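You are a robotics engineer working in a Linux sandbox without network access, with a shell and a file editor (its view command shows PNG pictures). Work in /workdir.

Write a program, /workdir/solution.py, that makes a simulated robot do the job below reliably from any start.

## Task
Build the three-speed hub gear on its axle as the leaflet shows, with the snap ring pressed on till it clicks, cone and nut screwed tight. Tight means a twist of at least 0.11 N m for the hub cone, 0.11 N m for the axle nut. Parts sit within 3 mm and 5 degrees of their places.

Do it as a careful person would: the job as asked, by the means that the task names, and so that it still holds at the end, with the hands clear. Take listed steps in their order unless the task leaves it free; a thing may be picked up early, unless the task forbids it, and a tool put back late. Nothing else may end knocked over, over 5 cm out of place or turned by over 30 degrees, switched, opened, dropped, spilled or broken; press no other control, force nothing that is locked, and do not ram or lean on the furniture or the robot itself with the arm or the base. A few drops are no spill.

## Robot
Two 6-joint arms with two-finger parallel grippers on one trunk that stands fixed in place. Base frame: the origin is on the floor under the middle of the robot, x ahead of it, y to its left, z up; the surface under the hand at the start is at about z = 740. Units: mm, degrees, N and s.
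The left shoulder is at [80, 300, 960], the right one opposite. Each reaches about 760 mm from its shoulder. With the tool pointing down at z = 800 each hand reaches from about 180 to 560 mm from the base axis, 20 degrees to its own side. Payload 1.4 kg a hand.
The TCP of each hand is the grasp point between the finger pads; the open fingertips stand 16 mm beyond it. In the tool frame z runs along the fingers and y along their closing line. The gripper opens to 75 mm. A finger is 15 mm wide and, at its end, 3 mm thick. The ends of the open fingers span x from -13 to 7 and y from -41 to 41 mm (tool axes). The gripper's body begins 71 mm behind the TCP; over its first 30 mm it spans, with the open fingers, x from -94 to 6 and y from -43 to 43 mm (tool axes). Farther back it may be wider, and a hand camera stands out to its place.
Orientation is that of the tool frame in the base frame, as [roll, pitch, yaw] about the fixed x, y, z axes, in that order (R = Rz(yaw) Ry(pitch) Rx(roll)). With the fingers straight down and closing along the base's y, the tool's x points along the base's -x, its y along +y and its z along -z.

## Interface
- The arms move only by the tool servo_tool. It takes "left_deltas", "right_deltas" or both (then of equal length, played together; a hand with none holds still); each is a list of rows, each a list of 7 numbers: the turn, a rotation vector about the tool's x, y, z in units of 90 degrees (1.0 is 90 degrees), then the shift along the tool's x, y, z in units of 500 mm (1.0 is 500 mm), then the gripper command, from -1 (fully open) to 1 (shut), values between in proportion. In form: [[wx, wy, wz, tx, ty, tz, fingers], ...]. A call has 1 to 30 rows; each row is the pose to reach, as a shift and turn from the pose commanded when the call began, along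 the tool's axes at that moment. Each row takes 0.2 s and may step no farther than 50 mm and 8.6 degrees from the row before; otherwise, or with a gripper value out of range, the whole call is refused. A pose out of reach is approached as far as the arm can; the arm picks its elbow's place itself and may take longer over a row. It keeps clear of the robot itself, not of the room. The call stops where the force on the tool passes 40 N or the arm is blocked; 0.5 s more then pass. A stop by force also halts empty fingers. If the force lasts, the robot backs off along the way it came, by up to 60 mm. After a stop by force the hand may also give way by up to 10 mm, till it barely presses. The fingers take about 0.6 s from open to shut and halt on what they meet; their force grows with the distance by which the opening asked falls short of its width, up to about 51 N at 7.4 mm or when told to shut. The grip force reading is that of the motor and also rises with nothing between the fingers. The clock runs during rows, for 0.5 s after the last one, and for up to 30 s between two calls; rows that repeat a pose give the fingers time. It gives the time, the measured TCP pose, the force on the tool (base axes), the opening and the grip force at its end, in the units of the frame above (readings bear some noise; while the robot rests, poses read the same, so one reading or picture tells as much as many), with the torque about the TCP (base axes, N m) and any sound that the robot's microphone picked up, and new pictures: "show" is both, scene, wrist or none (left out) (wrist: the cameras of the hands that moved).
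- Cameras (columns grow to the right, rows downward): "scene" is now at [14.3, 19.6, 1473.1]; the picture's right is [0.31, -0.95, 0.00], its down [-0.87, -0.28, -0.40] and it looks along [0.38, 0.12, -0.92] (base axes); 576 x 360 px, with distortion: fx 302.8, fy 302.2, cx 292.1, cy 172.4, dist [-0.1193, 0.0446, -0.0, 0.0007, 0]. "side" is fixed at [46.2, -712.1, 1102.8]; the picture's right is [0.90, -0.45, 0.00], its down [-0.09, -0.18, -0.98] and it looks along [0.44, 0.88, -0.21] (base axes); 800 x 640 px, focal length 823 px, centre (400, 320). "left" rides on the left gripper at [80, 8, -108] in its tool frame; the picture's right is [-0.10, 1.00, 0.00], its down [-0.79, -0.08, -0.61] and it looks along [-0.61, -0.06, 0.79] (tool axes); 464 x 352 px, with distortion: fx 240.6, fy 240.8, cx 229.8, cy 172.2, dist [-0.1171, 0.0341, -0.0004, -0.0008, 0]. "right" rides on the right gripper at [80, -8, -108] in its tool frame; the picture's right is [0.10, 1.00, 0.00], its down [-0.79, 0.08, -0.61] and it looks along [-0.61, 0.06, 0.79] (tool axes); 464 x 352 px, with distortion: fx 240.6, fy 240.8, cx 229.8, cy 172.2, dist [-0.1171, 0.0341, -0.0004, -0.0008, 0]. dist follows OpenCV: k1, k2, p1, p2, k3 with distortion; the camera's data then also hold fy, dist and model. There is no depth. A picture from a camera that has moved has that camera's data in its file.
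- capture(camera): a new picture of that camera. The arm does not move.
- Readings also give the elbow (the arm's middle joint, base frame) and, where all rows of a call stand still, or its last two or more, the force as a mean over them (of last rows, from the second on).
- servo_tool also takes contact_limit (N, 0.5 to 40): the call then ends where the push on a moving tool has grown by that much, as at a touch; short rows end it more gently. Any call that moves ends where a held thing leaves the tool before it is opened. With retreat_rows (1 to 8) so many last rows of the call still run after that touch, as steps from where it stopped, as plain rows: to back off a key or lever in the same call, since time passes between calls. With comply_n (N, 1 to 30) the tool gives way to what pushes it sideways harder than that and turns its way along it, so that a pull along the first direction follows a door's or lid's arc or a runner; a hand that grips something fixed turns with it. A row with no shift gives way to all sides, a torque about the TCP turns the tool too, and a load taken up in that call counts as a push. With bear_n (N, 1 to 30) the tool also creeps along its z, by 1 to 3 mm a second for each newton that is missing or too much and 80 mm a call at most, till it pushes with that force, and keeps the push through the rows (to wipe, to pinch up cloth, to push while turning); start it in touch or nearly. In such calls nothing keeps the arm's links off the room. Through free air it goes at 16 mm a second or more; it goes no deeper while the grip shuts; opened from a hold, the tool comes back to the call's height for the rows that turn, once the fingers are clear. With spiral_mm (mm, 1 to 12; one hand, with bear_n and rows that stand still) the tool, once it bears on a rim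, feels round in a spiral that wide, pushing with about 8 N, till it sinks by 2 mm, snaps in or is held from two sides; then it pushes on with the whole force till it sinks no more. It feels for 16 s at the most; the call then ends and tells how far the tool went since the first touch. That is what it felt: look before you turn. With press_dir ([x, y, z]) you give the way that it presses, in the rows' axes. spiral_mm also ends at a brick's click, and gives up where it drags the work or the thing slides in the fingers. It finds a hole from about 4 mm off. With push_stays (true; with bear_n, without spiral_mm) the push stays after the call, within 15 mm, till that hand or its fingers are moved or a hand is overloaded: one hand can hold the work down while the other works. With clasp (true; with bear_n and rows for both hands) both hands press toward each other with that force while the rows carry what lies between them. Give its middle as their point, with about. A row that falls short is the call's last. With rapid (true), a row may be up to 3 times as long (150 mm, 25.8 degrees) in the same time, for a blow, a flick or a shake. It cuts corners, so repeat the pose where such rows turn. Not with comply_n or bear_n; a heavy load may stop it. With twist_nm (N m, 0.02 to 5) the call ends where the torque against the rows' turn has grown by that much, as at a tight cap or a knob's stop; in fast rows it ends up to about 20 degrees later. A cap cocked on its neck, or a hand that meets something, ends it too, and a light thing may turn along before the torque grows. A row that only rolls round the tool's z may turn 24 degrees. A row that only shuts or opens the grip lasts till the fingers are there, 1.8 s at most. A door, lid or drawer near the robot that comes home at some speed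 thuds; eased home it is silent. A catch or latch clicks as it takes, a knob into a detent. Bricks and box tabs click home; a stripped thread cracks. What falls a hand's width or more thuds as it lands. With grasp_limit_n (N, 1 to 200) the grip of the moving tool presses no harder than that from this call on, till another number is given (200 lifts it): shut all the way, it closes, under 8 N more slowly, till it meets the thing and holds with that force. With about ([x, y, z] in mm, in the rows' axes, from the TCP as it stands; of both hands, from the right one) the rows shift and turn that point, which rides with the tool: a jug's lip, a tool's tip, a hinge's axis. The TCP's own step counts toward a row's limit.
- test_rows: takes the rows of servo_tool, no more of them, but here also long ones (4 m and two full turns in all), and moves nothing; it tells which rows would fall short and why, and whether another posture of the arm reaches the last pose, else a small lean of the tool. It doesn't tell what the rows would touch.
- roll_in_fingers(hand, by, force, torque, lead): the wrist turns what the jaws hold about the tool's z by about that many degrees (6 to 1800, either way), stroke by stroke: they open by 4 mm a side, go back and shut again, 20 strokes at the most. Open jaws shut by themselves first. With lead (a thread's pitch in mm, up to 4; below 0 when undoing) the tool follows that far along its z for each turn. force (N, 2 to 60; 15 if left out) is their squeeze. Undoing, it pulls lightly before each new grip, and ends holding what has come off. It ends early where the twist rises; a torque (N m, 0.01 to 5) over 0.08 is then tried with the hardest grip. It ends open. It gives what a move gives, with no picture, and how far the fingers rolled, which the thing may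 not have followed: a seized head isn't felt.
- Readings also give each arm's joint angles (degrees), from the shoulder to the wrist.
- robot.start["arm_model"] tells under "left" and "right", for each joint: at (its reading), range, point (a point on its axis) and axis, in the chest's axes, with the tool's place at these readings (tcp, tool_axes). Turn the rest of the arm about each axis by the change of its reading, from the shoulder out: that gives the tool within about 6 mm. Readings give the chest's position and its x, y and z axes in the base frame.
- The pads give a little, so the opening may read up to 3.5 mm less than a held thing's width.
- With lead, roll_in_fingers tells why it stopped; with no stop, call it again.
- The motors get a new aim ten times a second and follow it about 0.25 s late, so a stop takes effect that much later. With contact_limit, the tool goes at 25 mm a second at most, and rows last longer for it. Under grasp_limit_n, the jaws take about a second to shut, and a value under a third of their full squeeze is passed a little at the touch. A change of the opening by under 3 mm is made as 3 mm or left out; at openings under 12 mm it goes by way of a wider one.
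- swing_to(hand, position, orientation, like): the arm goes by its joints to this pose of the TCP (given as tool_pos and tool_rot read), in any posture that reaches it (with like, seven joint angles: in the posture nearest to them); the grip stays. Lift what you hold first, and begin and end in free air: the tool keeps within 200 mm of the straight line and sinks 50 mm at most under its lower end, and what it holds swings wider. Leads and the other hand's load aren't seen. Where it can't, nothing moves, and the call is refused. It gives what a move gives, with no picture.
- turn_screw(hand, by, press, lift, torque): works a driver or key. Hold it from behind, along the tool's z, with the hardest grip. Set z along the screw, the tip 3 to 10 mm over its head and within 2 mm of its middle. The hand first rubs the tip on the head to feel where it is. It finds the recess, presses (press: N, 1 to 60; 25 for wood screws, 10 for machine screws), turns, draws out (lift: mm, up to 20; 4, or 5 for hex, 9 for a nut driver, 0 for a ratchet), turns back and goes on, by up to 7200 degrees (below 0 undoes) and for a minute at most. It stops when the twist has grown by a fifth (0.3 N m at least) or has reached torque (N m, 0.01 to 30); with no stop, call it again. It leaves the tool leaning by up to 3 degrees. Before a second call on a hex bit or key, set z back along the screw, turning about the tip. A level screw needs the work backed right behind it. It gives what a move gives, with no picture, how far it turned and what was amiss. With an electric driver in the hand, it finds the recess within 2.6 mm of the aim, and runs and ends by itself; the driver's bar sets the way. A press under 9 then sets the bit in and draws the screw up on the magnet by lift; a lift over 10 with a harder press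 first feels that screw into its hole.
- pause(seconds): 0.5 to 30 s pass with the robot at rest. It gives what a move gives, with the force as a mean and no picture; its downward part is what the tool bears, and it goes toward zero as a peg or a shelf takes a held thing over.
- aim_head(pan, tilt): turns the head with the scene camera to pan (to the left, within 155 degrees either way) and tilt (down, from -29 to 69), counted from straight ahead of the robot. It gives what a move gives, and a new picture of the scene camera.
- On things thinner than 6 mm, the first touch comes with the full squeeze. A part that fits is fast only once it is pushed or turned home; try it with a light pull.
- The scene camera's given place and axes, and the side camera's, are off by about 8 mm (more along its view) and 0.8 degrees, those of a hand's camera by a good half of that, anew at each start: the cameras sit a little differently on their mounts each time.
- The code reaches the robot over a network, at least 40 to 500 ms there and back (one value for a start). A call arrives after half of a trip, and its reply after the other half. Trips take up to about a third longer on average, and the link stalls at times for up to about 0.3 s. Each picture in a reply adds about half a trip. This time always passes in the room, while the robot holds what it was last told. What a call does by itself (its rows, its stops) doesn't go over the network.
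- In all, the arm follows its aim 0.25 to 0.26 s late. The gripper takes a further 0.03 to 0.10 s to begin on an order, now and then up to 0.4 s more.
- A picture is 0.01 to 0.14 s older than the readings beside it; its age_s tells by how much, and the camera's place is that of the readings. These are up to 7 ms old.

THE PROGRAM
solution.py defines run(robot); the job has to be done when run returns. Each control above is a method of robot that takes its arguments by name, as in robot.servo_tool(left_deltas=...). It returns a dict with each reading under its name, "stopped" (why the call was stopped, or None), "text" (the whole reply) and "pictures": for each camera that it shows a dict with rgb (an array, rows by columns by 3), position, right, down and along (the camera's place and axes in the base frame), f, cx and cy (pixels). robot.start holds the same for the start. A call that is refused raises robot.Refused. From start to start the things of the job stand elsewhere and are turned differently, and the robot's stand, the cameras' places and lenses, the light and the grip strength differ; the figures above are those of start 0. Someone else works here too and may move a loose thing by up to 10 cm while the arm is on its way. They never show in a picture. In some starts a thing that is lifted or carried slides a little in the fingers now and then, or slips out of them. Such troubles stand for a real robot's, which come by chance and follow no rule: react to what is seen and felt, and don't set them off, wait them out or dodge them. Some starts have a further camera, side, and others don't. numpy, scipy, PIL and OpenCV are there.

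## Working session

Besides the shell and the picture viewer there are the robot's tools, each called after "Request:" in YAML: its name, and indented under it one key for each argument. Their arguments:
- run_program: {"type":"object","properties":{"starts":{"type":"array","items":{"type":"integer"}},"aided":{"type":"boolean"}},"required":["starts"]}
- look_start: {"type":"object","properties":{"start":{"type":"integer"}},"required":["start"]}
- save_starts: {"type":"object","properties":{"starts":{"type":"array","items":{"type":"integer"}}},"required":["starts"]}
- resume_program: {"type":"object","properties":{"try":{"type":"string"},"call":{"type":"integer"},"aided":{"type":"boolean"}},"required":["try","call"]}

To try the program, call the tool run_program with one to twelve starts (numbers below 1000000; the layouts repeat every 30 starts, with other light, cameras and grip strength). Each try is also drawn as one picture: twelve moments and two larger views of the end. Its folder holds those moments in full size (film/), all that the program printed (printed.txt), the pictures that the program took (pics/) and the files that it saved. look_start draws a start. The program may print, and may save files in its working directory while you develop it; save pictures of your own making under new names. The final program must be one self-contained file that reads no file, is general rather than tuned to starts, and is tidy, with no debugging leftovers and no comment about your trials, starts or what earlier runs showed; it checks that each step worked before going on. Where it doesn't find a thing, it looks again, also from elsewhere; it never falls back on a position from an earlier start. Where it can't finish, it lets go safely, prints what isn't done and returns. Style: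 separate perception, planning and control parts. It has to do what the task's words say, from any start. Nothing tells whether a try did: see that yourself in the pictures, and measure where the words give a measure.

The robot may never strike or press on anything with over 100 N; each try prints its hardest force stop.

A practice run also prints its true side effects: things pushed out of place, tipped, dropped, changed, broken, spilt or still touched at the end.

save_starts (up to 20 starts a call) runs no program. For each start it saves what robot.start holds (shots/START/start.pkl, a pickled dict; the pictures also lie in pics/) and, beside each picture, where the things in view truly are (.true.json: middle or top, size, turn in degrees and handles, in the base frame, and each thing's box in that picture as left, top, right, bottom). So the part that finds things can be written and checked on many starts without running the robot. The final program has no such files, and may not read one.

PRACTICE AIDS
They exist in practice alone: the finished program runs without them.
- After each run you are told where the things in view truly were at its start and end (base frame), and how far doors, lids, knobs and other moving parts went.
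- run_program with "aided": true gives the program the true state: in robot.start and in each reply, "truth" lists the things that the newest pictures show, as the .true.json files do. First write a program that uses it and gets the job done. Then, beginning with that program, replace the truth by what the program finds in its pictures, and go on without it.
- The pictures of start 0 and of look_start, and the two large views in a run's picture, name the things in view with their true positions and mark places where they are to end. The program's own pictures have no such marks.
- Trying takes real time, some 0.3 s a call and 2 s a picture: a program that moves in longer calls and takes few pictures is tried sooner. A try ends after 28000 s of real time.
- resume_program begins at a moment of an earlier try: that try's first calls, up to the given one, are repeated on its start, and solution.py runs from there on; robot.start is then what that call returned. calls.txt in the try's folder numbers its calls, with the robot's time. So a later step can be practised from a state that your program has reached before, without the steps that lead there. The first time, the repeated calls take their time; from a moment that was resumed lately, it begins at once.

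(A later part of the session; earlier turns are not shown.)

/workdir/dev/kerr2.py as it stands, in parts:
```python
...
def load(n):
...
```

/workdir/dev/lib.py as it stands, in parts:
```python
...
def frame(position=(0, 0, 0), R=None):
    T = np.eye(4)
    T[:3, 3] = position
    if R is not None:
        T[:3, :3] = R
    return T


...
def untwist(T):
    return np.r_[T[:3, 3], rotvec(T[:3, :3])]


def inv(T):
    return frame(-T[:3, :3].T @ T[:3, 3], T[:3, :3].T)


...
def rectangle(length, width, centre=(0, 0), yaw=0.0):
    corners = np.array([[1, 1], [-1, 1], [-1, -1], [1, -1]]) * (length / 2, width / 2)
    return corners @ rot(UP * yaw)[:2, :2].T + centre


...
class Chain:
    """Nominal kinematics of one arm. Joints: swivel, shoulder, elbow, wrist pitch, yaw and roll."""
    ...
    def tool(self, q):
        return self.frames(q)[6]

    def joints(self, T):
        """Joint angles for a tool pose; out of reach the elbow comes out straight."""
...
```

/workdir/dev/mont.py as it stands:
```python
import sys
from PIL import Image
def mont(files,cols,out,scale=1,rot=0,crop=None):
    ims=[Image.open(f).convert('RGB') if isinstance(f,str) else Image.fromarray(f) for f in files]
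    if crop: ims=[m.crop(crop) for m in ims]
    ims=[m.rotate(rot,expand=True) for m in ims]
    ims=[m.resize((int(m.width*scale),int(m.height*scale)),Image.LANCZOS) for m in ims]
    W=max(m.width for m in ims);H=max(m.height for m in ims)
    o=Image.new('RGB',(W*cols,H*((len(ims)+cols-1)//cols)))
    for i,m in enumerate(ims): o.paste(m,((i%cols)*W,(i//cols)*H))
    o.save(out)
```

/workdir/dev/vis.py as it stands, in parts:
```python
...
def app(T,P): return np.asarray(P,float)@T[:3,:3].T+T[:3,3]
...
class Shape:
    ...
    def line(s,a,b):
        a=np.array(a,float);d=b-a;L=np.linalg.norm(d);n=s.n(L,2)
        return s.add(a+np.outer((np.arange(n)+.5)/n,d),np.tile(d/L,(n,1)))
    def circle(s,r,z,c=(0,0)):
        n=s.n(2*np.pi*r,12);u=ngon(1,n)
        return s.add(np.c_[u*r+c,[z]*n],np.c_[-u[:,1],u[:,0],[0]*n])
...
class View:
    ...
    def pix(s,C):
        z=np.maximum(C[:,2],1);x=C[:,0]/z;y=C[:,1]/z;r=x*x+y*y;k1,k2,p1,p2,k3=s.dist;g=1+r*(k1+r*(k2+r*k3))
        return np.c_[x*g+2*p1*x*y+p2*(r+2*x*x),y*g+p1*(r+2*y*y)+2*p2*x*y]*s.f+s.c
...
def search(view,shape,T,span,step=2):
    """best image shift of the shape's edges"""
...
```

Request:
run_program:
  starts: [26]

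```text
start 26: the program ran to its end; ended at 239 s after 138 calls; force stops 0; side effects: none; picture: runs/010_start26/film.png
truly, at the start (base frame, mm): planet cage middle [299.0, -166.0, 749.0], turned -143.0 degrees; planet pinion middle [325.0, 40.0, 745.0], turned -127.0 degrees; pinion pin middle [483.0, -239.0, 764.0], turned -105.0 degrees; planet pinion middle [580.0, 58.0, 745.0], turned 49.0 degrees; pinion pin middle [472.0, -277.0, 764.0], turned -105.0 degrees; planet pinion middle [477.0, 236.0, 745.0], turned -98.0 degrees; cage plate middle [545.0, -230.0, 762.0], turned -65.0 degrees; sliding clutch middle [330.0, 99.0, 749.0], turned -148.0 degrees; gear ring middle [564.0, -20.0, 760.0], turned -90.0 degrees; clutch spring middle [537.0, -498.0, 749.0], turned -68.0 degrees; pawl middle [490.0, -482.0, 747.0], turned 67.0 degrees; pawl middle [498.0, -144.0, 742.0], turned -94.0 degrees; ball ring middle [558.0, 175.0, 750.0], turned -103.0 degrees; sprocket driver middle [380.0, -44.0, 754.0], turned -59.0 degrees; sprocket middle [541.0, -316.0, 762.0], turned -95.0 degrees; hub ball race middle [488.0, -385.0, 762.0], turned -105.0 degrees
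truly, at the end (base frame, mm): planet cage middle [299.0, -166.0, 749.0], turned -143.0 degrees; planet pinion middle [325.0, 40.0, 745.0], turned -127.0 degrees; pinion pin middle [483.0, -239.0, 764.0], turned -105.0 degrees; planet pinion middle [580.0, 58.0, 745.0], turned 49.0 degrees; pinion pin middle [472.0, -277.0, 764.0], turned -105.0 degrees; planet pinion middle [477.0, 236.0, 745.0], turned -98.0 degrees; cage plate middle [545.0, -230.0, 762.0], turned -65.0 degrees; sliding clutch middle [330.0, 99.0, 749.0], turned -148.0 degrees; gear ring middle [564.0, -20.0, 760.0], turned -90.0 degrees; clutch spring middle [537.0, -498.0, 749.0], turned -68.0 degrees; pawl middle [490.0, -482.0, 747.0], turned 67.0 degrees; pawl middle [498.0, -144.0, 742.0], turned -94.0 degrees; ball ring middle [558.0, 175.0, 750.0], turned -103.0 degrees; sprocket driver middle [380.0, -44.0, 754.0], turned -59.0 degrees; sprocket middle [541.0, -316.0, 762.0], turned -95.0 degrees; hub ball race middle [488.0, -385.0, 762.0], turned -105.0 degrees
```

```bash
cd /workdir && cat > dev/plot.py <<'E'
import numpy as np,cv2
def panels(P,cols,out,W=300,H=220):
    rows=(len(P)+cols-1)//cols;im=np.full((rows*H,cols*W,3),255,np.uint8);C=[(0,0,220),(0,150,0),(220,0,0),(0,140,220),(160,0,160),(90,90,90)]
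    for k,(title,series) in enumerate(P):
        x0,y0=k%cols*W,k//cols*H;X=np.concatenate([s[0] for s in series]);Y=np.concatenate([s[1] for s in series]);a,b,c,d=X.min(),X.max()+1e-9,Y.min(),Y.max()+1e-9
        f=lambda x,y:(int(x0+10+(x-a)/(b-a)*(W-20)),int(y0+H-10-(y-c)/(d-c)*(H-35)))
        cv2.rectangle(im,(x0,y0),(x0+W,y0+H),(0,0,0))
        if c<0<d:cv2.line(im,f(a,0),f(b,0),(200,200,200))
        if a<0<b:cv2.line(im,f(0,c),f(0,d),(200,200,200))
        cv2.putText(im,f'{title} x {a:.3g}..{b:.3g} y {c:.3g}..{d:.3g}',(x0+3,y0+13),0,.38,(0,0,0),1,cv2.LINE_AA)
        for j,s in enumerate(series):
            for i,(x,y) in enumerate(zip(s[0],s[1])):
                cv2.circle(im,f(x,y),2,C[j%6],-1)
                if len(s)>2 and i:cv2.line(im,f(s[0][i-1],s[1][i-1]),f(x,y),C[j%6])
    cv2.imwrite(out,im)
E
cd dev && python3 - <<'E'
import pickle,numpy as np
from plot import *
np.set_printoptions(precision=2,suppress=True,linewidth=200)
L,q0=pickle.load(open('../runs/010_start26/log.pkl','rb'))
P=[]
for s in q0:
  for j in range(6):
    S=[]
    for tag in('r1','r3','r8'):
        I=[i for i,l in enumerate(L) if l[0]==tag]
        S.append((np.array([L[i][1][s][0][-1][j]-L[i-1][1][s][1][j] for i in I]),np.array([L[i][1][s][1][j]-L[i-1][1][s][1][j] for i in I])))
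    P.append((f'{s[0]}{j+1}',S))
  for tag in('dither0','dither1','mono'):
    e=np.array([l[1][s][1]-q0[s] for l in L if l[0]==tag]);print(s,tag,e.mean(0),e.std(0))
panels(P,3,'../pics/a.png',380,230)
E
```

```text
left dither0 [-0.    0.12  0.08  0.13  0.07  0.08] [0.08 0.08 0.14 0.17 0.24 0.11]
left dither1 [0.03 0.07 0.07 0.09 0.04 0.04] [0.05 0.12 0.17 0.06 0.07 0.06]
left mono [-0.05 -0.21 -0.08 -0.57 -0.56 -0.58] [0.05 0.07 0.11 0.11 0.07 0.1 ]
right dither0 [-0.   -0.07  0.33 -0.13  0.09  0.04] [0.06 0.03 0.25 0.1  0.11 0.1 ]
right dither1 [-0.02 -0.    0.22 -0.19 -0.04 -0.09] [0.05 0.12 0.18 0.18 0.05 0.11]
right mono [-0.1  -0.35  0.28 -0.81 -0.38 -0.6 ] [0.06 0.11 0.2  0.21 0.18 0.07]
```

View /workdir/pics/a.png

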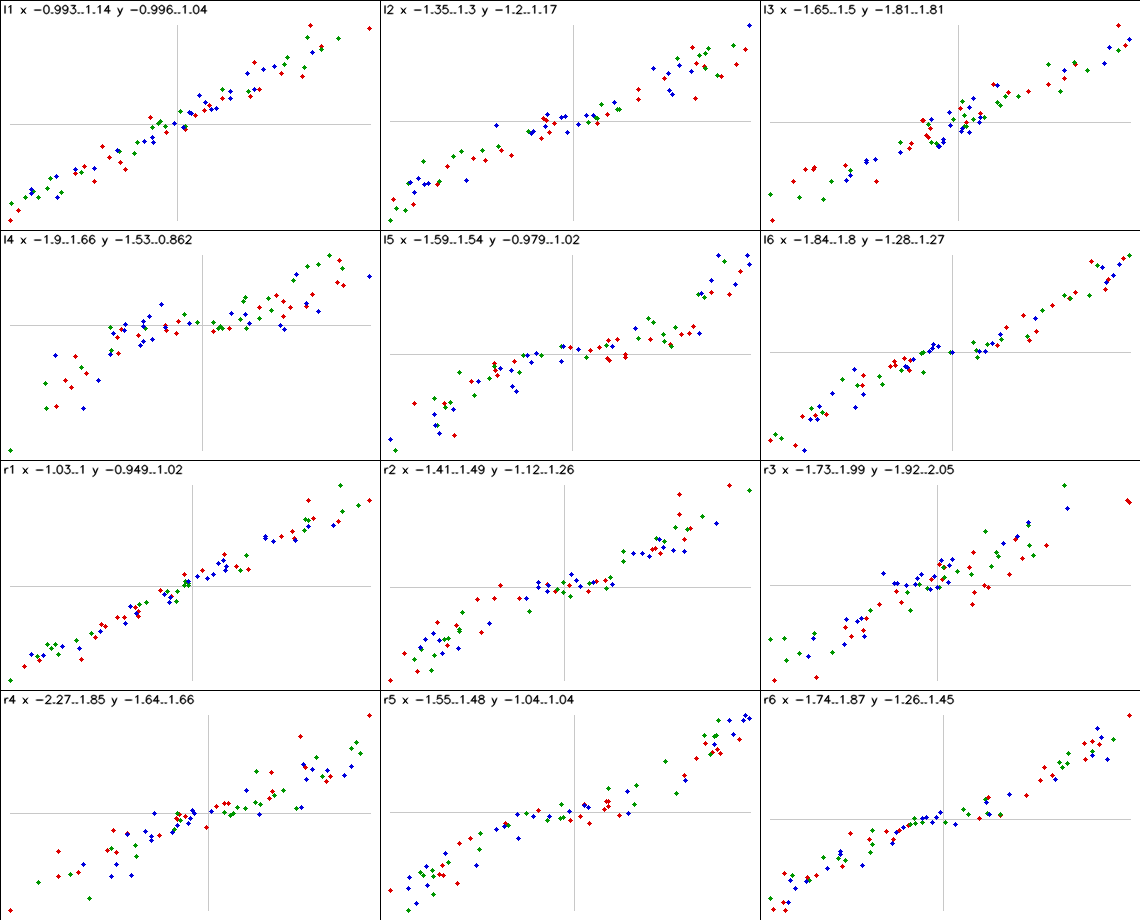

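```bash
cd /workdir/dev && python3 - <<'E'
import pickle,numpy as np
from lib import *
np.set_printoptions(precision=2,suppress=True,linewidth=200)
L,q0=pickle.load(open('../runs/010_start26/log.pkl','rb'))
st=pickle.load(open('../shots/26/start.pkl','rb'))
for s in q0:
    ch=Chain(st['arm_model'][s],np.array([0,0,960.]))
    Q=np.array([l[1][s][1] for l in L]);J=np.array([l[1][s][2] for l in L])
    print(Q[0],J[0]);C=np.corrcoef(Q.T,J.T)[:6,6:];idx=np.abs(np.nan_to_num(C)).argmax(1);sg=np.sign(C[range(6),idx]);print(idx,sg,(Q-J[:,idx]*sg).std(0),(Q-J[:,idx]*sg).mean(0))
    for tag in('dither0','dither1','mono'):
        e=np.array([untwist(inv(ch.tool(q0[s]))@ch.tool(l[1][s][1])) for l in L if l[0]==tag]);print(s,tag,e.mean(0),e.std(0))
    print(np.array([np.r_[l[1][s][0][-1]-l[1][s][1],l[1][s][4]] for l in L if l[0]=='mono']))
print(st['text'][:1500])
E
```

```text
[-17.94  20.88  85.15  32.68   1.06   1.32] [17.7 20.9  0.  98.9 18.9 88.8 -1.5]
[0 1 3 4 5 6] [-1.  1.  1.  1. -1. -1.] [0.03 0.04 0.06 0.07 0.05 0.04] [ -0.2   -0.01 -13.78  13.78  89.87  -0.15]
left dither0 [ 1.9  -0.21  0.69  0.08  0.33  0.07] [1.25 1.19 0.39 0.27 0.22 0.11]
left dither1 [1.38 0.14 0.44 0.03 0.23 0.01] [1.64 0.41 0.76 0.07 0.24 0.05]
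left mono [-4.23  0.86 -0.96 -0.55 -0.85 -0.53] [0.53 0.47 0.3  0.08 0.1  0.11]
[[ 0.02  0.12  0.13  0.55  0.47  0.55 -0.03 -0.03  0.04]
 [ 0.03  0.25  0.03  0.73  0.64  0.63  0.01 -0.03  0.04]
 [ 0.07  0.16  0.09  0.36  0.57  0.65  0.   -0.06  0.03]
 [ 0.03  0.3  -0.09  0.71  0.57  0.34  0.   -0.04  0.06]
 [-0.01  0.13  0.21  0.58  0.61  0.6  -0.02 -0.05  0.04]
 [-0.02  0.13  0.26  0.42  0.67  0.66 -0.02 -0.03  0.02]
 [ 0.05  0.27  0.05  0.6   0.55  0.64  0.01 -0.07  0.08]
 [ 0.1   0.25  0.02  0.54  0.52  0.61 -0.04 -0.08  0.01]
 [ 0.12  0.37  0.02  0.53  0.67  0.55 -0.01 -0.05  0.04]
 [ 0.07  0.16  0.29  0.46  0.47  0.44  0.   -0.05  0.06]
 [ 0.03  0.22 -0.03  0.62  0.51  0.7   0.03 -0.05  0.03]
 [ 0.11  0.22 -0.    0.7   0.53  0.62  0.01 -0.06  0.03]]
[17.8  34.46 58.04 62.81 -0.85 -1.63] [18.  34.4  0.  71.8 49.  89.2 -1.5]
[0 1 3 4 5 6] [1. 1. 1. 1. 1. 1.] [0.04 0.05 0.08 0.07 0.05 0.04] [ -0.18   0.   -13.76  13.75 -90.08  -0.15]
right dither0 [ 1.25 -0.22  0.65  0.09  0.13  0.05] [1.5  0.5  0.73 0.1  0.24 0.09]
right dither1 [ 0.6  -0.09  0.84 -0.04  0.03 -0.08] [0.52 0.37 0.39 0.04 0.15 0.08]
right mono [-3.   -0.33 -1.04 -0.3  -0.89 -0.53] [0.64 0.46 0.5  0.17 0.16 0.05]
[[ 0.15  0.38 -0.58  0.88  0.35  0.66  0.05 -0.03  0.01]
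 [ 0.14  0.25 -0.07  0.49  0.75  0.66  0.02 -0.03  0.02]
 [ 0.2   0.13  0.05  0.39  0.72  0.62  0.03 -0.03  0.07]
 [ 0.08  0.43 -0.39  0.84  0.38  0.5   0.03 -0.06  0.01]
 [ 0.18  0.33 -0.02  0.67  0.52  0.77  0.04 -0.03  0.03]
 [ 0.04  0.51 -0.51  0.99  0.32  0.56  0.03  0.02  0.07]
 [ 0.03  0.35 -0.1   0.75  0.21  0.55  0.01 -0.06  0.06]
 [ 0.15  0.55 -0.49  1.03  0.27  0.65  0.03 -0.04  0.04]
 [ 0.14  0.34 -0.42  1.16  0.26  0.65  0.03 -0.05  0.04]
 [ 0.11  0.29 -0.28  0.77  0.29  0.53  0.   -0.03  0.05]
 [ 0.05  0.38 -0.31  0.82  0.32  0.57  0.04 -0.01  0.02]
 [-0.    0.26 -0.24  0.87  0.19  0.52  0.03 -0.01  0.06]]
clock: 0.0
left_tool_pos: [399.8, 302.6, 885.0]
left_tool_rot: [179.4, 0.5, 179.6]
left_wrist_force: [0.2, 0.2, -0.1]
left_wrist_torque: [0.02, -0.01, 0.0]
left_opening: 75.1
left_gripper_force: 0.1
left_joint angles: [-0.1, 26.9, 0.0, 92.8, 59.8, 90.6, -0.5]
left_elbow: [198.9, 300.0, 1195.0]
right_tool_pos: [400.2, -301.3, 884.4]
right_tool_rot: [-179.5, 0.4, -179.4]
right_wrist_force: [-0.1, -0.3, -0.2]
right_wrist_torque: [-0.01, 0.02, -0.02]
right_opening: 75.1
right_gripper_force: 0.0
right_joint angles: [0.1, 27.1, 0.0, 92.8, 59.8, 90.5, -0.5]
right_elbow: [200.1, -300.0, 1195.0]
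chest position: [0.2, -0.0, 960.0]
chest axes: [[1.0, 0.0, 0.0], [0.0, 1.0, 0.0], [0.0, 0.0, 1.0]]
head pan, tilt: [-0.2, 52.1]
numpy/lib/_function_base_impl.py:3065: RuntimeWarning: invalid value encountered in divide
  c /= stddev[:, None]
numpy/lib/_function_base_impl.py:3066: RuntimeWarning: invalid value encountered in divide
  c /= stddev[None, :]
```

```bash
cd /workdir/dev && cat steps.py && python3 - <<'E'
import pickle,numpy as np
from lib import *
np.set_printoptions(precision=2,suppress=True,linewidth=200)
st,L=pickle.load(open('../runs/007_start22/log.pkl','rb'))
print({l['tag'] for l in L})
for l in L:
    if l['tag'].startswith('st') or l['tag'] in 'xyz':
        s=l['side'];ch=Chain(st['arm_model'][s],np.array([0,0,960.]));r=l['r']
        T=frame(r[s+'_tool_pos'],Rotation.from_euler('xyz',r[s+'_tool_rot'],degrees=True).as_matrix());C=frame(*l['cmd'])
        print(l['tag'],C[:3,3],T[:3,3],ch.joints(C)-ch.joints(T))
E
```

```text
import sys,glob
from kin import *
np.set_printoptions(precision=1,suppress=True,linewidth=200)
s,L=pickle.load(open('../runs/007_start22/log.pkl','rb'))
side='left';k=Kin(s,side)
for l in L:
    if l['side']==side and l['tag'] in('s','step0','step1','pause'):
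        r=l['r'];q=np.array(r[side+'_joint angles'])[k.idx]
        qc,_=k.ik(*l['cmd'],q)
        print(l['tag'],l['cmd'][0],np.array(r[side+'_tool_pos']),q-qc,r[side+'_wrist_force'])
{'s', 'step1', 'step0', 'other', 'own', 'pause', 'step2'}
step0 [441.5 100.  900. ] [438.8 101.1 900.2] [ 0.05  0.32 -0.26 -0.46  0.22  0.73]
step0 [443. 100. 900.] [440.5 101.5 899.8] [-0.02  0.3  -0.32 -0.37  0.19  0.68]
step0 [444.5 100.  900. ] [441.9 101.8 899.6] [-0.05  0.4  -0.55 -0.15  0.17  0.65]
step0 [446. 100. 900.] [444.4 101.2 899.6] [-0.04  0.24 -0.36 -0.08  0.18  0.66]
step0 [447.5 100.  900. ] [445.8 100.7 900.1] [ 0.03  0.32 -0.38 -0.03  0.21  0.72]
step0 [449. 100. 900.] [448.  100.6 901.1] [-0.    0.46 -0.45  0.19  0.2   0.69]
step0 [450.5 100.  900. ] [450.6 100.2 901. ] [-0.03  0.29 -0.27  0.28  0.19  0.67]
step0 [452. 100. 900.] [451.8 100.7 901.2] [-0.07  0.48 -0.52  0.45  0.16  0.63]
step0 [450.5 100.  900. ] [451.7 100.5 901.3] [-0.14  0.21 -0.12  0.31  0.13  0.57]
step0 [449. 100. 900.] [451.4  99.8 901.5] [-0.14 -0.07  0.31  0.16  0.08  0.49]
step0 [447.5 100.  900. ] [448.9 100.6 899. ] [-0.19 -0.34  0.27 -0.03  0.01  0.36]
step0 [446. 100. 900.] [447.  100.6 898.5] [-0.16 -0.37  0.23 -0.05  0.02  0.38]
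step0 [444.5 100.  900. ] [444.4 101.6 897.5] [-0.23 -0.37  0.08 -0.21 -0.06  0.23]
step0 [443. 100. 900.] [442.7 100.7 897.1] [-0.12 -0.52  0.22 -0.31 -0.11  0.15]
step0 [441.5 100.  900. ] [440.9 101.5 897.5] [-0.21 -0.43  0.23 -0.5  -0.15  0.08]
step0 [440. 100. 900.] [438.4 101.8 898.1] [-0.19 -0.18  0.03 -0.55 -0.19  0.01]
step0 [438.5 100.  900. ] [437.4 101.8 897.5] [-0.24 -0.31  0.06 -0.45 -0.26 -0.12]
step0 [437. 100. 900.] [436.2 101.2 897.7] [-0.19 -0.41  0.24 -0.53 -0.29 -0.17]
step0 [435.5 100.  900. ] [433.8 101.2 898.2] [-0.14 -0.14 -0.04 -0.42 -0.32 -0.21]
step0 [434. 100. 900.] [432.6 100.5 897.8] [-0.08 -0.36  0.2  -0.54 -0.34 -0.24]
step0 [432.5 100.  900. ] [431.  101.1 897.6] [-0.12 -0.3   0.07 -0.46 -0.31 -0.36]
step0 [431. 100. 900.] [430.  101.2 898.2] [-0.17 -0.34  0.26 -0.62 -0.33 -0.41]
step0 [429.5 100.  900. ] [428.4 101.5 897.9] [-0.21 -0.31  0.15 -0.54 -0.4  -0.53]
step0 [428. 100. 900.] [427.2 100.5 898.9] [-0.15 -0.32  0.37 -0.64 -0.47 -0.47]
step0 [429.5 100.  900. ] [427.5 100.8 898.7] [-0.09 -0.09  0.01 -0.52 -0.39 -0.34]
step0 [431. 100. 900.] [429.4 100.7 900. ] [-0.1   0.14 -0.08 -0.36 -0.4  -0.35]
step0 [432.5 100.  900. ] [430.3 101.2 900. ] [-0.1   0.3  -0.3  -0.3  -0.3  -0.18]
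step0 [434. 100. 900.] [432.3 100.5 900. ] [-0.05  0.21 -0.22 -0.2  -0.27 -0.13]
step0 [435.5 100.  900. ] [433.9 100.7 899.9] [-0.07  0.2  -0.23 -0.17 -0.23 -0.06]
step0 [437. 100. 900.] [435.5 100.6 900.2] [-0.05  0.27 -0.29 -0.09 -0.17  0.04]
step0 [438.5 100.  900. ] [438.2 100.2 900.8] [-0.07  0.27 -0.25  0.18 -0.14  0.11]
step0 [440. 100. 900.] [439.7 100.2 900.9] [-0.06  0.28 -0.24  0.16 -0.08  0.21]
step1 [440.  101.5 900. ] [440.  100.6 901.2] [ 0.07  0.21 -0.11  0.2  -0.02  0.32]
step1 [440. 103. 900.] [440.4 102.5 900.7] [-0.03  0.07 -0.    0.13 -0.07  0.41]
step1 [440.  104.5 900. ] [440.2 103.9 900. ] [ 0.02 -0.02 -0.01  0.13  0.06  0.62]
step1 [440. 106. 900.] [440.2 105.9 899.4] [ 0.01 -0.16  0.1  -0.04  0.2   0.7 ]
step1 [440.  107.5 900. ] [440.4 107.2 899. ] [ 0.02 -0.24  0.12  0.03  0.21  0.71]
step1 [440. 109. 900.] [440.3 109.  898.9] [-0.01 -0.27  0.17 -0.1   0.2   0.68]
step1 [440.  110.5 900. ] [439.5 111.1 898.2] [-0.04 -0.19 -0.07 -0.03  0.19  0.66]
step1 [440. 112. 900.] [439.4 112.3 898.5] [ 0.01 -0.25  0.12 -0.26  0.21  0.7 ]
step1 [440.  110.5 900. ] [439.4 112.2 898.5] [-0.15 -0.13 -0.05 -0.22  0.18  0.47]
step1 [440. 109. 900.] [438.8 110.9 898.3] [-0.16 -0.01 -0.26 -0.13  0.08  0.29]
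step1 [440.  107.5 900. ] [439.5 109.1 899.3] [-0.18  0.05 -0.16 -0.08  0.02  0.19]
step1 [440. 106. 900.] [439.8 107.3 900.3] [-0.18  0.18 -0.17 -0.01 -0.09  0.02]
step1 [440.  104.5 900. ] [439.5 106.6 900.4] [-0.28  0.31 -0.33  0.01 -0.19 -0.16]
step1 [440. 103. 900.] [440.  104.8 900.6] [-0.3   0.28 -0.27  0.09 -0.3  -0.34]
step1 [440.  101.5 900. ] [438.9 102.1 900. ] [-0.1   0.33 -0.48  0.25 -0.35 -0.43]
step1 [440. 100. 900.] [439.7 100.5 901.2] [-0.15  0.4  -0.36  0.26 -0.43 -0.56]
step1 [440.   98.5 900. ] [440.3  98.8 901.1] [-0.21  0.26 -0.2   0.23 -0.56 -0.61]
step1 [440.  97. 900.] [440.8  97.  901.1] [-0.25  0.21 -0.17  0.35 -0.68 -0.64]
step1 [440.   95.5 900. ] [440.4  95.  901.1] [-0.14  0.24 -0.21  0.36 -0.57 -0.47]
step1 [440.  94. 900.] [440.8  93.7 900.1] [-0.24  0.05 -0.15  0.4  -0.72 -0.55]
step1 [440.   92.5 900. ] [441.1  92.1 900.1] [-0.24  0.06 -0.2   0.54 -0.72 -0.56]
step1 [440.  91. 900.] [441.   91.  900.5] [-0.29  0.14 -0.22  0.48 -0.74 -0.6 ]
step1 [440.   89.5 900. ] [440.7  88.8 900.7] [-0.17  0.22 -0.31  0.6  -0.68 -0.5 ]
step1 [440.  88. 900.] [441.8  87.9 901. ] [-0.33  0.17 -0.21  0.65 -0.76 -0.63]
step1 [440.   89.5 900. ] [441.8  88.3 901.1] [-0.18  0.07 -0.04  0.58 -0.63 -0.42]
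step1 [440.  91. 900.] [442.2  89.3 901. ] [-0.13 -0.06  0.11  0.55 -0.56 -0.29]
step1 [440.   92.5 900. ] [441.8  90.1 900.4] [ 0.   -0.17  0.16  0.52 -0.44 -0.09]
step1 [440.  94. 900.] [442.2  93.  899.5] [-0.17 -0.31  0.2   0.41 -0.38  0.02]
step1 [440.   95.5 900. ] [441.7  94.7 898.4] [-0.15 -0.42  0.16  0.36 -0.32  0.13]
step1 [440.  97. 900.] [440.5  96.4 898. ] [-0.07 -0.28 -0.09  0.38 -0.19  0.37]
step1 [440.   98.5 900. ] [440.7  97.8 898.8] [-0.06 -0.27  0.09  0.19 -0.13  0.47]
step1 [440. 100. 900.] [440.6  99.3 898.2] [-0.03 -0.37  0.11  0.16 -0.01  0.67]
step2 [440.  100.  901.5] [440.7  99.7 899. ] [-0.09 -0.32 -0.16  0.48 -0.04  0.62]
step2 [440. 100. 903.] [440.7  99.4 900.3] [-0.06 -0.29 -0.28  0.68 -0.08  0.55]
step2 [440.  100.  904.5] [441.   99.8 902.5] [-0.12 -0.18 -0.3   0.68 -0.06  0.59]
step2 [440. 100. 906.] [440.7  99.1 902.9] [-0.02 -0.27 -0.45  0.91 -0.06  0.59]
step2 [440.  100.  907.5] [441.2  99.5 904.7] [-0.11 -0.3  -0.33  0.83 -0.1   0.51]
step2 [440. 100. 909.] [440.9  99.7 906.5] [-0.11 -0.2  -0.39  0.79 -0.11  0.51]
step2 [440.  100.  910.5] [440.4  99.3 907.3] [-0.03 -0.26 -0.44  0.8  -0.06  0.58]
step2 [440. 100. 912.] [441.   99.7 908.9] [-0.12 -0.25 -0.47  0.92 -0.11  0.5 ]
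step2 [440.  100.  910.5] [440.8  99.8 909.2] [-0.12 -0.17 -0.12  0.39 -0.11  0.5 ]
step2 [440. 100. 909.] [440.2 100.1 908.4] [-0.12 -0.06 -0.06  0.12 -0.11  0.5 ]
step2 [440.  100.  907.5] [439.8 100.  907.8] [-0.08 -0.02  0.13 -0.21 -0.09  0.54]
step2 [440. 100. 906.] [438.2 100.9 905.6] [-0.09  0.1  -0.09 -0.4  -0.09  0.53]
step2 [440.  100.  904.5] [438.9 100.8 905.7] [-0.12  0.13  0.2  -0.63 -0.11  0.5 ]
step2 [440. 100. 903.] [437.7 100.9 903.3] [-0.05  0.23 -0.11 -0.52 -0.08  0.56]
step2 [440.  100.  901.5] [438.5 101.  902.7] [-0.12  0.23  0.07 -0.6  -0.11  0.5 ]
step2 [440. 100. 900.] [438.7 100.9 901.8] [-0.12  0.23  0.22 -0.75 -0.11  0.5 ]
step2 [440.  100.  898.5] [439.2 100.2 900.1] [-0.06  0.13  0.27 -0.6  -0.08  0.55]
step2 [440. 100. 897.] [438.9 100.1 898.9] [-0.04  0.2   0.25 -0.65 -0.12  0.49]
step2 [440.  100.  895.5] [438.4 100.8 897. ] [-0.09  0.26  0.11 -0.66 -0.09  0.53]
step2 [440. 100. 894.] [438.2 100.8 895.4] [-0.07  0.36 -0.09 -0.47 -0.09  0.54]
step2 [440.  100.  892.5] [438.9 100.7 893.7] [-0.11  0.21  0.06 -0.47 -0.1   0.51]
step2 [440. 100. 891.] [438.5 100.7 891.8] [-0.08  0.18  0.04 -0.52 -0.09  0.54]
step2 [440.  100.  889.5] [438.7 100.3 891.3] [-0.04  0.26  0.15 -0.6  -0.07  0.57]
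step2 [440. 100. 888.] [438.5 100.5 889.5] [-0.07  0.29  0.03 -0.52 -0.13  0.46]
step2 [440.  100.  889.5] [438.9 100.7 889.5] [-0.11  0.12 -0.1  -0.22 -0.1   0.51]
step2 [440. 100. 891.] [438.9 100.5 889.8] [-0.08  0.02 -0.24  0.03 -0.09  0.54]
step2 [440.  100.  892.5] [441.7  99.5 893. ] [-0.14 -0.03  0.02  0.41 -0.12  0.48]
step2 [440. 100. 894.] [441.7  99.5 893.3] [-0.14 -0.12 -0.15  0.67 -0.12  0.48]
step2 [440.  100.  895.5] [441.4  99.5 893.8] [-0.12 -0.21 -0.23  0.74 -0.11  0.5 ]
step2 [440. 100. 897.] [440.8  99.8 894.3] [-0.12 -0.28 -0.3   0.68 -0.11  0.5 ]
step2 [440.  100.  898.5] [440.4  99.2 895.8] [-0.02 -0.26 -0.32  0.69 -0.11  0.5 ]
step2 [440. 100. 900.] [441.2  99.5 897.6] [-0.11 -0.28 -0.26  0.74 -0.1   0.51]
step0 [ 441.5 -100.   900. ] [ 438.1 -100.1  899.5] [-0.06  0.08 -0.   -0.78  0.22 -0.49]
step0 [ 443. -100.  900.] [ 440.4 -100.3  899.4] [ 0.03  0.02  0.03 -0.65  0.31 -0.32]
step0 [ 444.5 -100.   900. ] [441.7 -99.8 899.7] [-0.09  0.11 -0.05 -0.55  0.15 -0.43]
step0 [ 446. -100.  900.] [443.8 -99.4 899.8] [-0.1   0.04  0.03 -0.47  0.15 -0.43]
step0 [ 447.5 -100.   900. ] [445.7 -99.  900.1] [-0.13  0.02  0.1  -0.42  0.13 -0.46]
step0 [ 449. -100.  900.] [ 446.9 -100.   899.5] [-0.06  0.13 -0.2  -0.23  0.07 -0.4 ]
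step0 [ 450.5 -100.   900. ] [449.9 -98.7 900.9] [-0.13  0.05  0.15 -0.19  0.04 -0.46]
step0 [ 452. -100.  900.] [451.5 -99.2 900.8] [-0.1   0.14 -0.05  0.   -0.05 -0.43]
step0 [ 450.5 -100.   900. ] [451.7 -98.9 901. ] [-0.02 -0.19  0.46 -0.18 -0.01 -0.37]
step0 [ 449. -100.  900.] [449.6 -99.6 899. ] [ 0.03 -0.44  0.47 -0.34  0.01 -0.32]
step0 [ 447.5 -100.   900. ] [446.9 -99.7 898.2] [-0.02 -0.41  0.31 -0.4   0.09 -0.19]
step0 [ 446. -100.  900.] [ 444.5 -101.2  897.6] [ 0.1  -0.29  0.06 -0.47  0.1  -0.17]
step0 [ 444.5 -100.   900. ] [ 443.  -100.6  897.9] [ 0.05 -0.25  0.05 -0.4   0.17 -0.04]
step0 [ 443. -100.  900.] [ 441.1 -100.6  897.7] [ 0.03 -0.27  0.05 -0.49  0.21  0.03]
step0 [ 441.5 -100.   900. ] [ 440.6 -100.5  898.5] [ 0.09 -0.26  0.16 -0.41  0.24  0.08]
step0 [ 440. -100.  900.] [ 438.2 -100.9  897.6] [ 0.09 -0.27  0.02 -0.46  0.29  0.17]
step0 [ 438.5 -100.   900. ] [ 436.7 -100.7  897.5] [ 0.08 -0.29  0.04 -0.45  0.33  0.24]
step0 [ 437. -100.  900.] [ 436.5 -101.   898.8] [ 0.21 -0.26  0.24 -0.48  0.4   0.35]
step0 [ 435.5 -100.   900. ] [ 434.3 -100.7  898.5] [ 0.14 -0.26  0.2  -0.54  0.47  0.47]
step0 [ 434. -100.  900.] [ 432.8 -101.3  897.9] [ 0.22 -0.32  0.16 -0.55  0.5   0.54]
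step0 [ 432.5 -100.   900. ] [ 430.8 -100.6  897.7] [ 0.14 -0.31  0.1  -0.49  0.56  0.47]
step0 [ 431. -100.  900.] [ 430.  -100.8  899.1] [ 0.17 -0.17  0.18 -0.51  0.48  0.5 ]
step0 [ 429.5 -100.   900. ] [ 428.  -100.5  898.6] [ 0.15 -0.22  0.16 -0.54  0.62  0.57]
step0 [ 428. -100.  900.] [ 427.  -100.6  898.5] [ 0.15 -0.3   0.25 -0.54  0.47  0.47]
step0 [ 429.5 -100.   900. ] [ 426.7 -100.8  898.3] [ 0.04  0.03 -0.24 -0.39  0.42  0.38]
step0 [ 431. -100.  900.] [ 428.9 -100.4  900.3] [ 0.03  0.22 -0.12 -0.4   0.36  0.28]
step0 [ 432.5 -100.   900. ] [ 430.7 -100.4  899.9] [ 0.08  0.14 -0.11 -0.33  0.44  0.24]
step0 [ 434. -100.  900.] [ 432.1 -100.   900. ] [ 0.02  0.2  -0.2  -0.2   0.41  0.19]
step0 [ 435.5 -100.   900. ] [ 433.4 -100.1  900. ] [ 0.01  0.32 -0.39 -0.02  0.35  0.09]
step0 [ 437. -100.  900.] [ 435.3 -100.2  900.4] [ 0.04  0.35 -0.39  0.03  0.32  0.03]
step0 [ 438.5 -100.   900. ] [437.6 -99.9 901.1] [ 0.04  0.3  -0.18 -0.02  0.27 -0.05]
step0 [ 440. -100.  900.] [ 438.7 -100.   900. ] [ 0.02  0.31 -0.46  0.25  0.21 -0.16]
step1 [440.  -98.5 900. ] [439.9 -98.2 900.8] [ 0.07  0.19 -0.14  0.15  0.29 -0.02]
step1 [440. -97. 900.] [439.3 -97.1 900.6] [ 0.11  0.32 -0.37  0.24  0.4   0.18]
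step1 [440.  -95.5 900. ] [439.4 -95.7 900.1] [ 0.09  0.28 -0.43  0.35  0.35  0.25]
step1 [440. -94. 900.] [440.7 -94.1 901.2] [ 0.18  0.25 -0.2   0.35  0.44  0.42]
step1 [440.  -92.5 900. ] [440.8 -92.2 901.3] [ 0.2   0.28 -0.24  0.47  0.65  0.61]
step1 [440. -91. 900.] [440.7 -90.4 900.4] [ 0.16  0.13 -0.23  0.5   0.63  0.57]
step1 [440.  -89.5 900. ] [441.  -89.4 900.5] [ 0.24  0.14 -0.21  0.48  0.67  0.64]
step1 [440. -88. 900.] [440.6 -87.2 901. ] [ 0.12  0.25 -0.28  0.54  0.61  0.54]
step1 [440.  -89.5 900. ] [441.4 -88.3 900.8] [ 0.11  0.05 -0.05  0.51  0.5   0.35]
step1 [440. -91. 900.] [441.3 -88.5 900.8] [-0.07 -0.06  0.1   0.46  0.41  0.2 ]
step1 [440.  -92.5 900. ] [441.3 -90.  900.2] [-0.09 -0.18  0.15  0.43  0.3   0.01]
step1 [440. -94. 900.] [440.7 -92.3 899.3] [-0.06 -0.19  0.03  0.37  0.22 -0.13]
step1 [440.  -95.5 900. ] [441.2 -93.7 899.3] [-0.06 -0.29  0.17  0.33  0.12 -0.31]
step1 [440. -97. 900.] [441.8 -95.4 899.4] [-0.01 -0.38  0.3   0.27  0.04 -0.44]
step1 [440.  -98.5 900. ] [440.7 -97.9 899.3] [ 0.02 -0.16  0.01  0.25 -0.04 -0.59]
step1 [ 440. -100.  900.] [441.  -99.1 899.3] [-0.   -0.31  0.26  0.05 -0.05 -0.61]
step1 [ 440.  -101.5  900. ] [ 440.7 -100.9  899.1] [-0.03 -0.24  0.12  0.13 -0.16 -0.63]
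step1 [ 440. -103.  900.] [ 440.3 -102.9  898.8] [-0.03 -0.22  0.04  0.08 -0.27 -0.63]
step1 [ 440.  -104.5  900. ] [ 440.5 -104.4  898.4] [-0.06 -0.35  0.17 -0.01 -0.38 -0.66]
step1 [ 440. -106.  900.] [ 439.9 -106.2  898.3] [-0.1  -0.29  0.09 -0.1  -0.45 -0.6 ]
step1 [ 440.  -107.5  900. ] [ 440.3 -107.7  898.7] [-0.08 -0.27  0.12 -0.04 -0.49 -0.67]
step1 [ 440. -109.  900.] [ 441.  -109.1  899.2] [-0.05 -0.3   0.24 -0.04 -0.47 -0.65]
step1 [ 440.  -110.5  900. ] [ 440.1 -110.4  899.1] [-0.14 -0.23  0.16 -0.12 -0.52 -0.72]
step1 [ 440. -112.  900.] [ 439.3 -113.1  898.7] [-0.03 -0.14  0.02 -0.26 -0.47 -0.63]
step1 [ 440.  -110.5  900. ] [ 439.  -112.5  898.7] [ 0.09 -0.01 -0.17 -0.22 -0.36 -0.44]
step1 [ 440. -109.  900.] [ 439.6 -111.   899.4] [ 0.14  0.07 -0.18 -0.09 -0.28 -0.31]
step1 [ 440.  -107.5  900. ] [ 439.1 -109.2  899.8] [ 0.09  0.17 -0.21 -0.16 -0.21 -0.18]
step1 [ 440. -106.  900.] [ 439.5 -107.4  900. ] [ 0.1   0.15 -0.17 -0.08 -0.1  -0.  ]
step1 [ 440.  -104.5  900. ] [ 439.6 -106.6  900.2] [ 0.21  0.28 -0.34  0.05  0.01  0.18]
step1 [ 440. -103.  900.] [ 440.  -104.7  901.1] [ 0.21  0.31 -0.19 -0.02  0.11  0.35]
step1 [ 440.  -101.5  900. ] [ 440.1 -103.4  900.6] [ 0.25  0.27 -0.26  0.09  0.18  0.48]
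step1 [ 440. -100.  900.] [ 440.2 -101.2  900.6] [ 0.18  0.26 -0.28  0.22  0.19  0.5 ]
step2 [ 440.  -100.   901.5] [ 440.5 -100.8  901.3] [ 0.15  0.19 -0.41  0.52  0.18  0.47]
step2 [ 440. -100.  903.] [ 441.9 -100.1  903.4] [ 0.15  0.05 -0.15  0.59  0.18  0.47]
step2 [ 440.  -100.   904.5] [442.  -99.9 904.6] [ 0.13 -0.   -0.14  0.65  0.17  0.46]
step2 [ 440. -100.  906.] [ 441.4 -100.   904.4] [ 0.15 -0.14 -0.29  0.73  0.28  0.47]
step2 [ 440.  -100.   907.5] [441.8 -99.6 906.5] [ 0.12 -0.14 -0.19  0.72  0.27  0.45]
step2 [ 440. -100.  909.] [441.  -99.9 906.6] [ 0.1  -0.2  -0.37  0.76  0.25  0.43]
step2 [ 440.  -100.   910.5] [441.2 -99.7 908.4] [ 0.09 -0.23 -0.25  0.68  0.25  0.42]
step2 [ 440. -100.  912.] [441.2 -99.7 910. ] [ 0.09 -0.22 -0.24  0.66  0.25  0.42]
step2 [ 440.  -100.   910.5] [440.8 -99.8 909.9] [ 0.08 -0.13  0.    0.23  0.24  0.41]
step2 [ 440. -100.  909.] [ 440.  -100.2  908.3] [ 0.07 -0.1   0.   -0.01  0.24  0.41]
step2 [ 440.  -100.   907.5] [ 438.7 -101.1  906.7] [ 0.1  -0.01 -0.05 -0.35  0.24  0.44]
step2 [ 440. -100.  906.] [ 439.2 -101.5  906.5] [ 0.18  0.02  0.22 -0.65  0.23  0.42]
step2 [ 440.  -100.   904.5] [ 438.9 -101.5  905.2] [ 0.16  0.17  0.04 -0.51  0.22  0.4 ]
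step2 [ 440. -100.  903.] [ 438.9 -100.9  904.5] [ 0.09  0.24  0.11 -0.54  0.24  0.42]
step2 [ 440.  -100.   901.5] [ 438.3 -101.2  902.2] [ 0.09  0.25 -0.07 -0.48  0.24  0.42]
step2 [ 440. -100.  900.] [ 438.8 -101.1  901.2] [ 0.1   0.18  0.14 -0.62  0.19  0.35]
step2 [ 440.  -100.   898.5] [ 438.7 -101.6  900. ] [ 0.16  0.27  0.09 -0.66  0.22  0.4 ]
step2 [ 440. -100.  897.] [ 439.1 -101.4  899.1] [ 0.16  0.3   0.17 -0.67  0.23  0.4 ]
step2 [ 440.  -100.   895.5] [ 438.5 -100.8  897.4] [ 0.05  0.34  0.06 -0.6   0.22  0.39]
step2 [ 440. -100.  894.] [ 439.3 -100.9  895.8] [ 0.1   0.2   0.23 -0.63  0.2   0.35]
step2 [ 440.  -100.   892.5] [ 438.6 -100.4  894.2] [ 0.    0.27  0.11 -0.58  0.2   0.35]
step2 [ 440. -100.  891.] [ 439.4 -100.5  893. ] [ 0.06  0.16  0.33 -0.69  0.18  0.31]
step2 [ 440.  -100.   889.5] [ 439.2 -100.   891.5] [-0.01  0.15  0.35 -0.7   0.19  0.34]
step2 [ 440. -100.  888.] [ 438.9 -100.5  889.9] [ 0.04  0.25  0.19 -0.64  0.22  0.38]
step2 [ 440.  -100.   889.5] [ 439.1 -100.6  890.1] [ 0.06  0.19 -0.08 -0.21  0.23  0.4 ]
step2 [ 440. -100.  891.] [ 439.2 -100.7  890.3] [ 0.07  0.09 -0.25  0.07  0.18  0.32]
step2 [ 440.  -100.   892.5] [439.9 -99.8 891.6] [ 0.01  0.   -0.25  0.35  0.21  0.36]
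step2 [ 440. -100.  894.] [441.2 -99.3 893.1] [ 0.04 -0.14 -0.13  0.57  0.22  0.38]
step2 [ 440.  -100.   895.5] [441.2 -99.8 893.7] [ 0.09 -0.15 -0.33  0.78  0.2   0.34]
step2 [ 440. -100.  897.] [441.4 -98.8 895.1] [-0.01 -0.29 -0.16  0.75  0.2   0.33]
step2 [ 440.  -100.   898.5] [441.4 -99.8 896.2] [ 0.11 -0.29 -0.22  0.71  0.21  0.35]
step2 [ 440. -100.  900.] [441.  -99.2 897.8] [ 0.01 -0.27 -0.23  0.7   0.21  0.35]
```

```bash
cd /workdir
ls runs/005_start4/*.pkl | tr '\n' ' '; cat dev/geo1.py; cd dev; python3 - <<'E'
import pickle,glob,json
from vis import *
from mont import mont
ims=[]
for f in sorted(glob.glob('../runs/005_start4/v_*.pkl')):
    P,pic,j=pickle.load(open(f,'rb'));v=View(pic);uv=v.pix(app(inv(v.T),[P]))[0]
    print(f[-12:],np.round(P),uv.round(),end='; ')
E
```

```text
runs/005_start4/v_ballring_42.pkl runs/005_start4/v_cage_-8.pkl runs/005_start4/v_cage_42.pkl runs/005_start4/v_clutch_-8.pkl runs/005_start4/v_clutch_42.pkl runs/005_start4/v_cone_-8.pkl runs/005_start4/v_cone_42.pkl runs/005_start4/v_driver_20.pkl runs/005_start4/v_gear_-8.pkl runs/005_start4/v_gear_42.pkl runs/005_start4/v_nut_42.pkl runs/005_start4/v_pawl_-8.pkl runs/005_start4/v_pawl_42.pkl runs/005_start4/v_pin_-8.pkl runs/005_start4/v_pin_42.pkl runs/005_start4/v_pinion_-8.pkl runs/005_start4/v_pinion_42.pkl runs/005_start4/v_plate_-8.pkl runs/005_start4/v_plate_42.pkl runs/005_start4/v_race_-8.pkl runs/005_start4/v_race_42.pkl runs/005_start4/v_slots_-8.pkl runs/005_start4/v_slots_42.pkl runs/005_start4/v_snap_-8.pkl runs/005_start4/v_snap_42.pkl runs/005_start4/v_sprocket_-8.pkl runs/005_start4/v_sprocket_42.pkl from vis import *
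import pickle,sys
from mont import mont
np.set_printoptions(precision=2,suppress=True,linewidth=200)
D=dict(pa=64,pb=96,ph=8,ba=40,bb=40,bh=28,cr=13,ch=40,sr=8.7,sh=58,gr=8.5,gh=69,ar=4.75,ah=146,bx=21,by=37,br=5.5,bt=11)
def fixture(d,counts=None):
    s=Shape(2.5,counts);g=type('d',(),d)
    s.prism(rect(g.pa,g.pb),0,g.ph).prism(rect(g.ba,g.bb),g.ph,g.bh).cyl(g.cr,g.bh,g.ch).cyl(g.sr,g.ch,g.sh).cyl(g.gr,g.sh,g.gh,bottom=False).cyl(g.ar,g.gh,g.ah,bottom=False)
    for c in rect(2*g.bx,2*g.by): s.circle(g.br,g.bt,c)
    return s
def fingermask(v,side):
    m=np.array([(0,352),(464,352),(464,330),(425,262),(300,140),(292,140),(288,290),(182,290),(180,155),(168,155),(70,275),(80,352)])
    if side=='right': m=np.c_[464-m[:,0],m[:,1]]
    cv2.fillPoly(v.mask,[m],1); v.mask=cv2.dilate(v.mask,np.ones((21,21),np.uint8))
if __name__=='__main__':
    sh=fixture(D);ims=[];OUT=[]
    for n,F,yaws in((22,(410,80),0),(3,(414,-71),-2),(10,(464,81),0)):
        s,L=pickle.load(open(f'../runs/008_start{n}/log.pkl','rb'))
        for i,l in enumerate(L):
            if l['tag']!='fix':continue
            v=View(l['r']['pictures'][l['side']]);fingermask(v,l['side'])
            T=inv(v.T)@upright(*F,740,yaws)
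            T,sc=search(v,sh,T,36)
            o=fitpose(v,sh,T,[20,20,20,5,5,5],(8,8,6,5,4,3,3,2,2))
            if o is None:continue
            OUT.append((n,i,o[0],o[2]))
            if i%8==1 and len(ims)<12:
                m=draw(v,[(sh,o[0])],2);u=v.pix(app(o[0],[[0,0,60]]))[0]*2
                ims.append(cv2.getRectSubPix(m,(300,440),tuple(u))[::-1,::-1].copy())
        print(n,np.array([o[3] for o in OUT if o[0]==n]))
    pickle.dump(OUT,open('fix0.pkl','wb'));mont(ims,6,'../pics/a.png')
lring_42.pkl [546. 391. 750.] [247.  47.]; _cage_-8.pkl [263. 334. 750.] [234.  58.]; _cage_42.pkl [263. 334. 750.] [230.   7.]; lutch_-8.pkl [405. 125. 750.] [231.  38.]; lutch_42.pkl [405. 125. 750.] [236.  52.]; _cone_-8.pkl [425. 175. 750.] [233.  46.]; _cone_42.pkl [425. 175. 750.] [234.  49.]; river_20.pkl [464.  71. 760.] [228.  44.]; _gear_-8.pkl [259. 187. 765.] [235.  58.]; _gear_42.pkl [259. 187. 765.] [233.  12.]; v_nut_42.pkl [461. 272. 750.] [237.  46.]; _pawl_-8.pkl [232. -89. 747.] [226.  54.]; _pawl_42.pkl [232. -89. 747.] [226.  10.]; v_pin_-8.pkl [ 339. -176.  765.] [224.  56.]; v_pin_42.pkl [ 339. -176.  765.] [223.  59.]; inion_-8.pkl [316. 269. 745.] [235.  57.]; inion_42.pkl [316. 269. 745.] [236.  61.]; plate_-8.pkl [ 397. -152.  762.] [224.  49.]; plate_42.pkl [ 397. -152.  762.] [226.  53.]; _race_-8.pkl [ 385. -318.  750.] [221.  45.]; _race_42.pkl [ 385. -318.  750.] [218.  52.]; slots_-8.pkl [ 337. -270.  750.] [226.  40.]; slots_42.pkl [ 337. -270.  750.] [225.  51.]; _snap_-8.pkl [ 446. -320.  750.] [223.  40.]; _snap_42.pkl [ 446. -320.  750.] [221.  43.]; ocket_-8.pkl [ 414. -237.  762.] [224.  46.]; ocket_42.pkl [ 414. -237.  762.] [222.  56.]; 
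```

```bash
cd /workdir/dev; python3 - <<'E'
import pickle,glob,json
from vis import *
from mont import mont
ims=[]
for f in sorted(glob.glob('../runs/005_start4/v_*.pkl')):
    P,pic,j=pickle.load(open(f,'rb'))
    m=cv2.resize(pic['rgb'][0:140,160:300][::-1,::-1],None,fx=1.8,fy=1.8,interpolation=cv2.INTER_CUBIC);m=(255*(m/255.)**.75).astype(np.uint8)
    cv2.putText(m,f.split('v_')[1][:-4],(3,12),0,.45,(255,0,0));ims.append(m)
mont(ims,7,'../pics/a.png')
E
```

```text
(no output)
```

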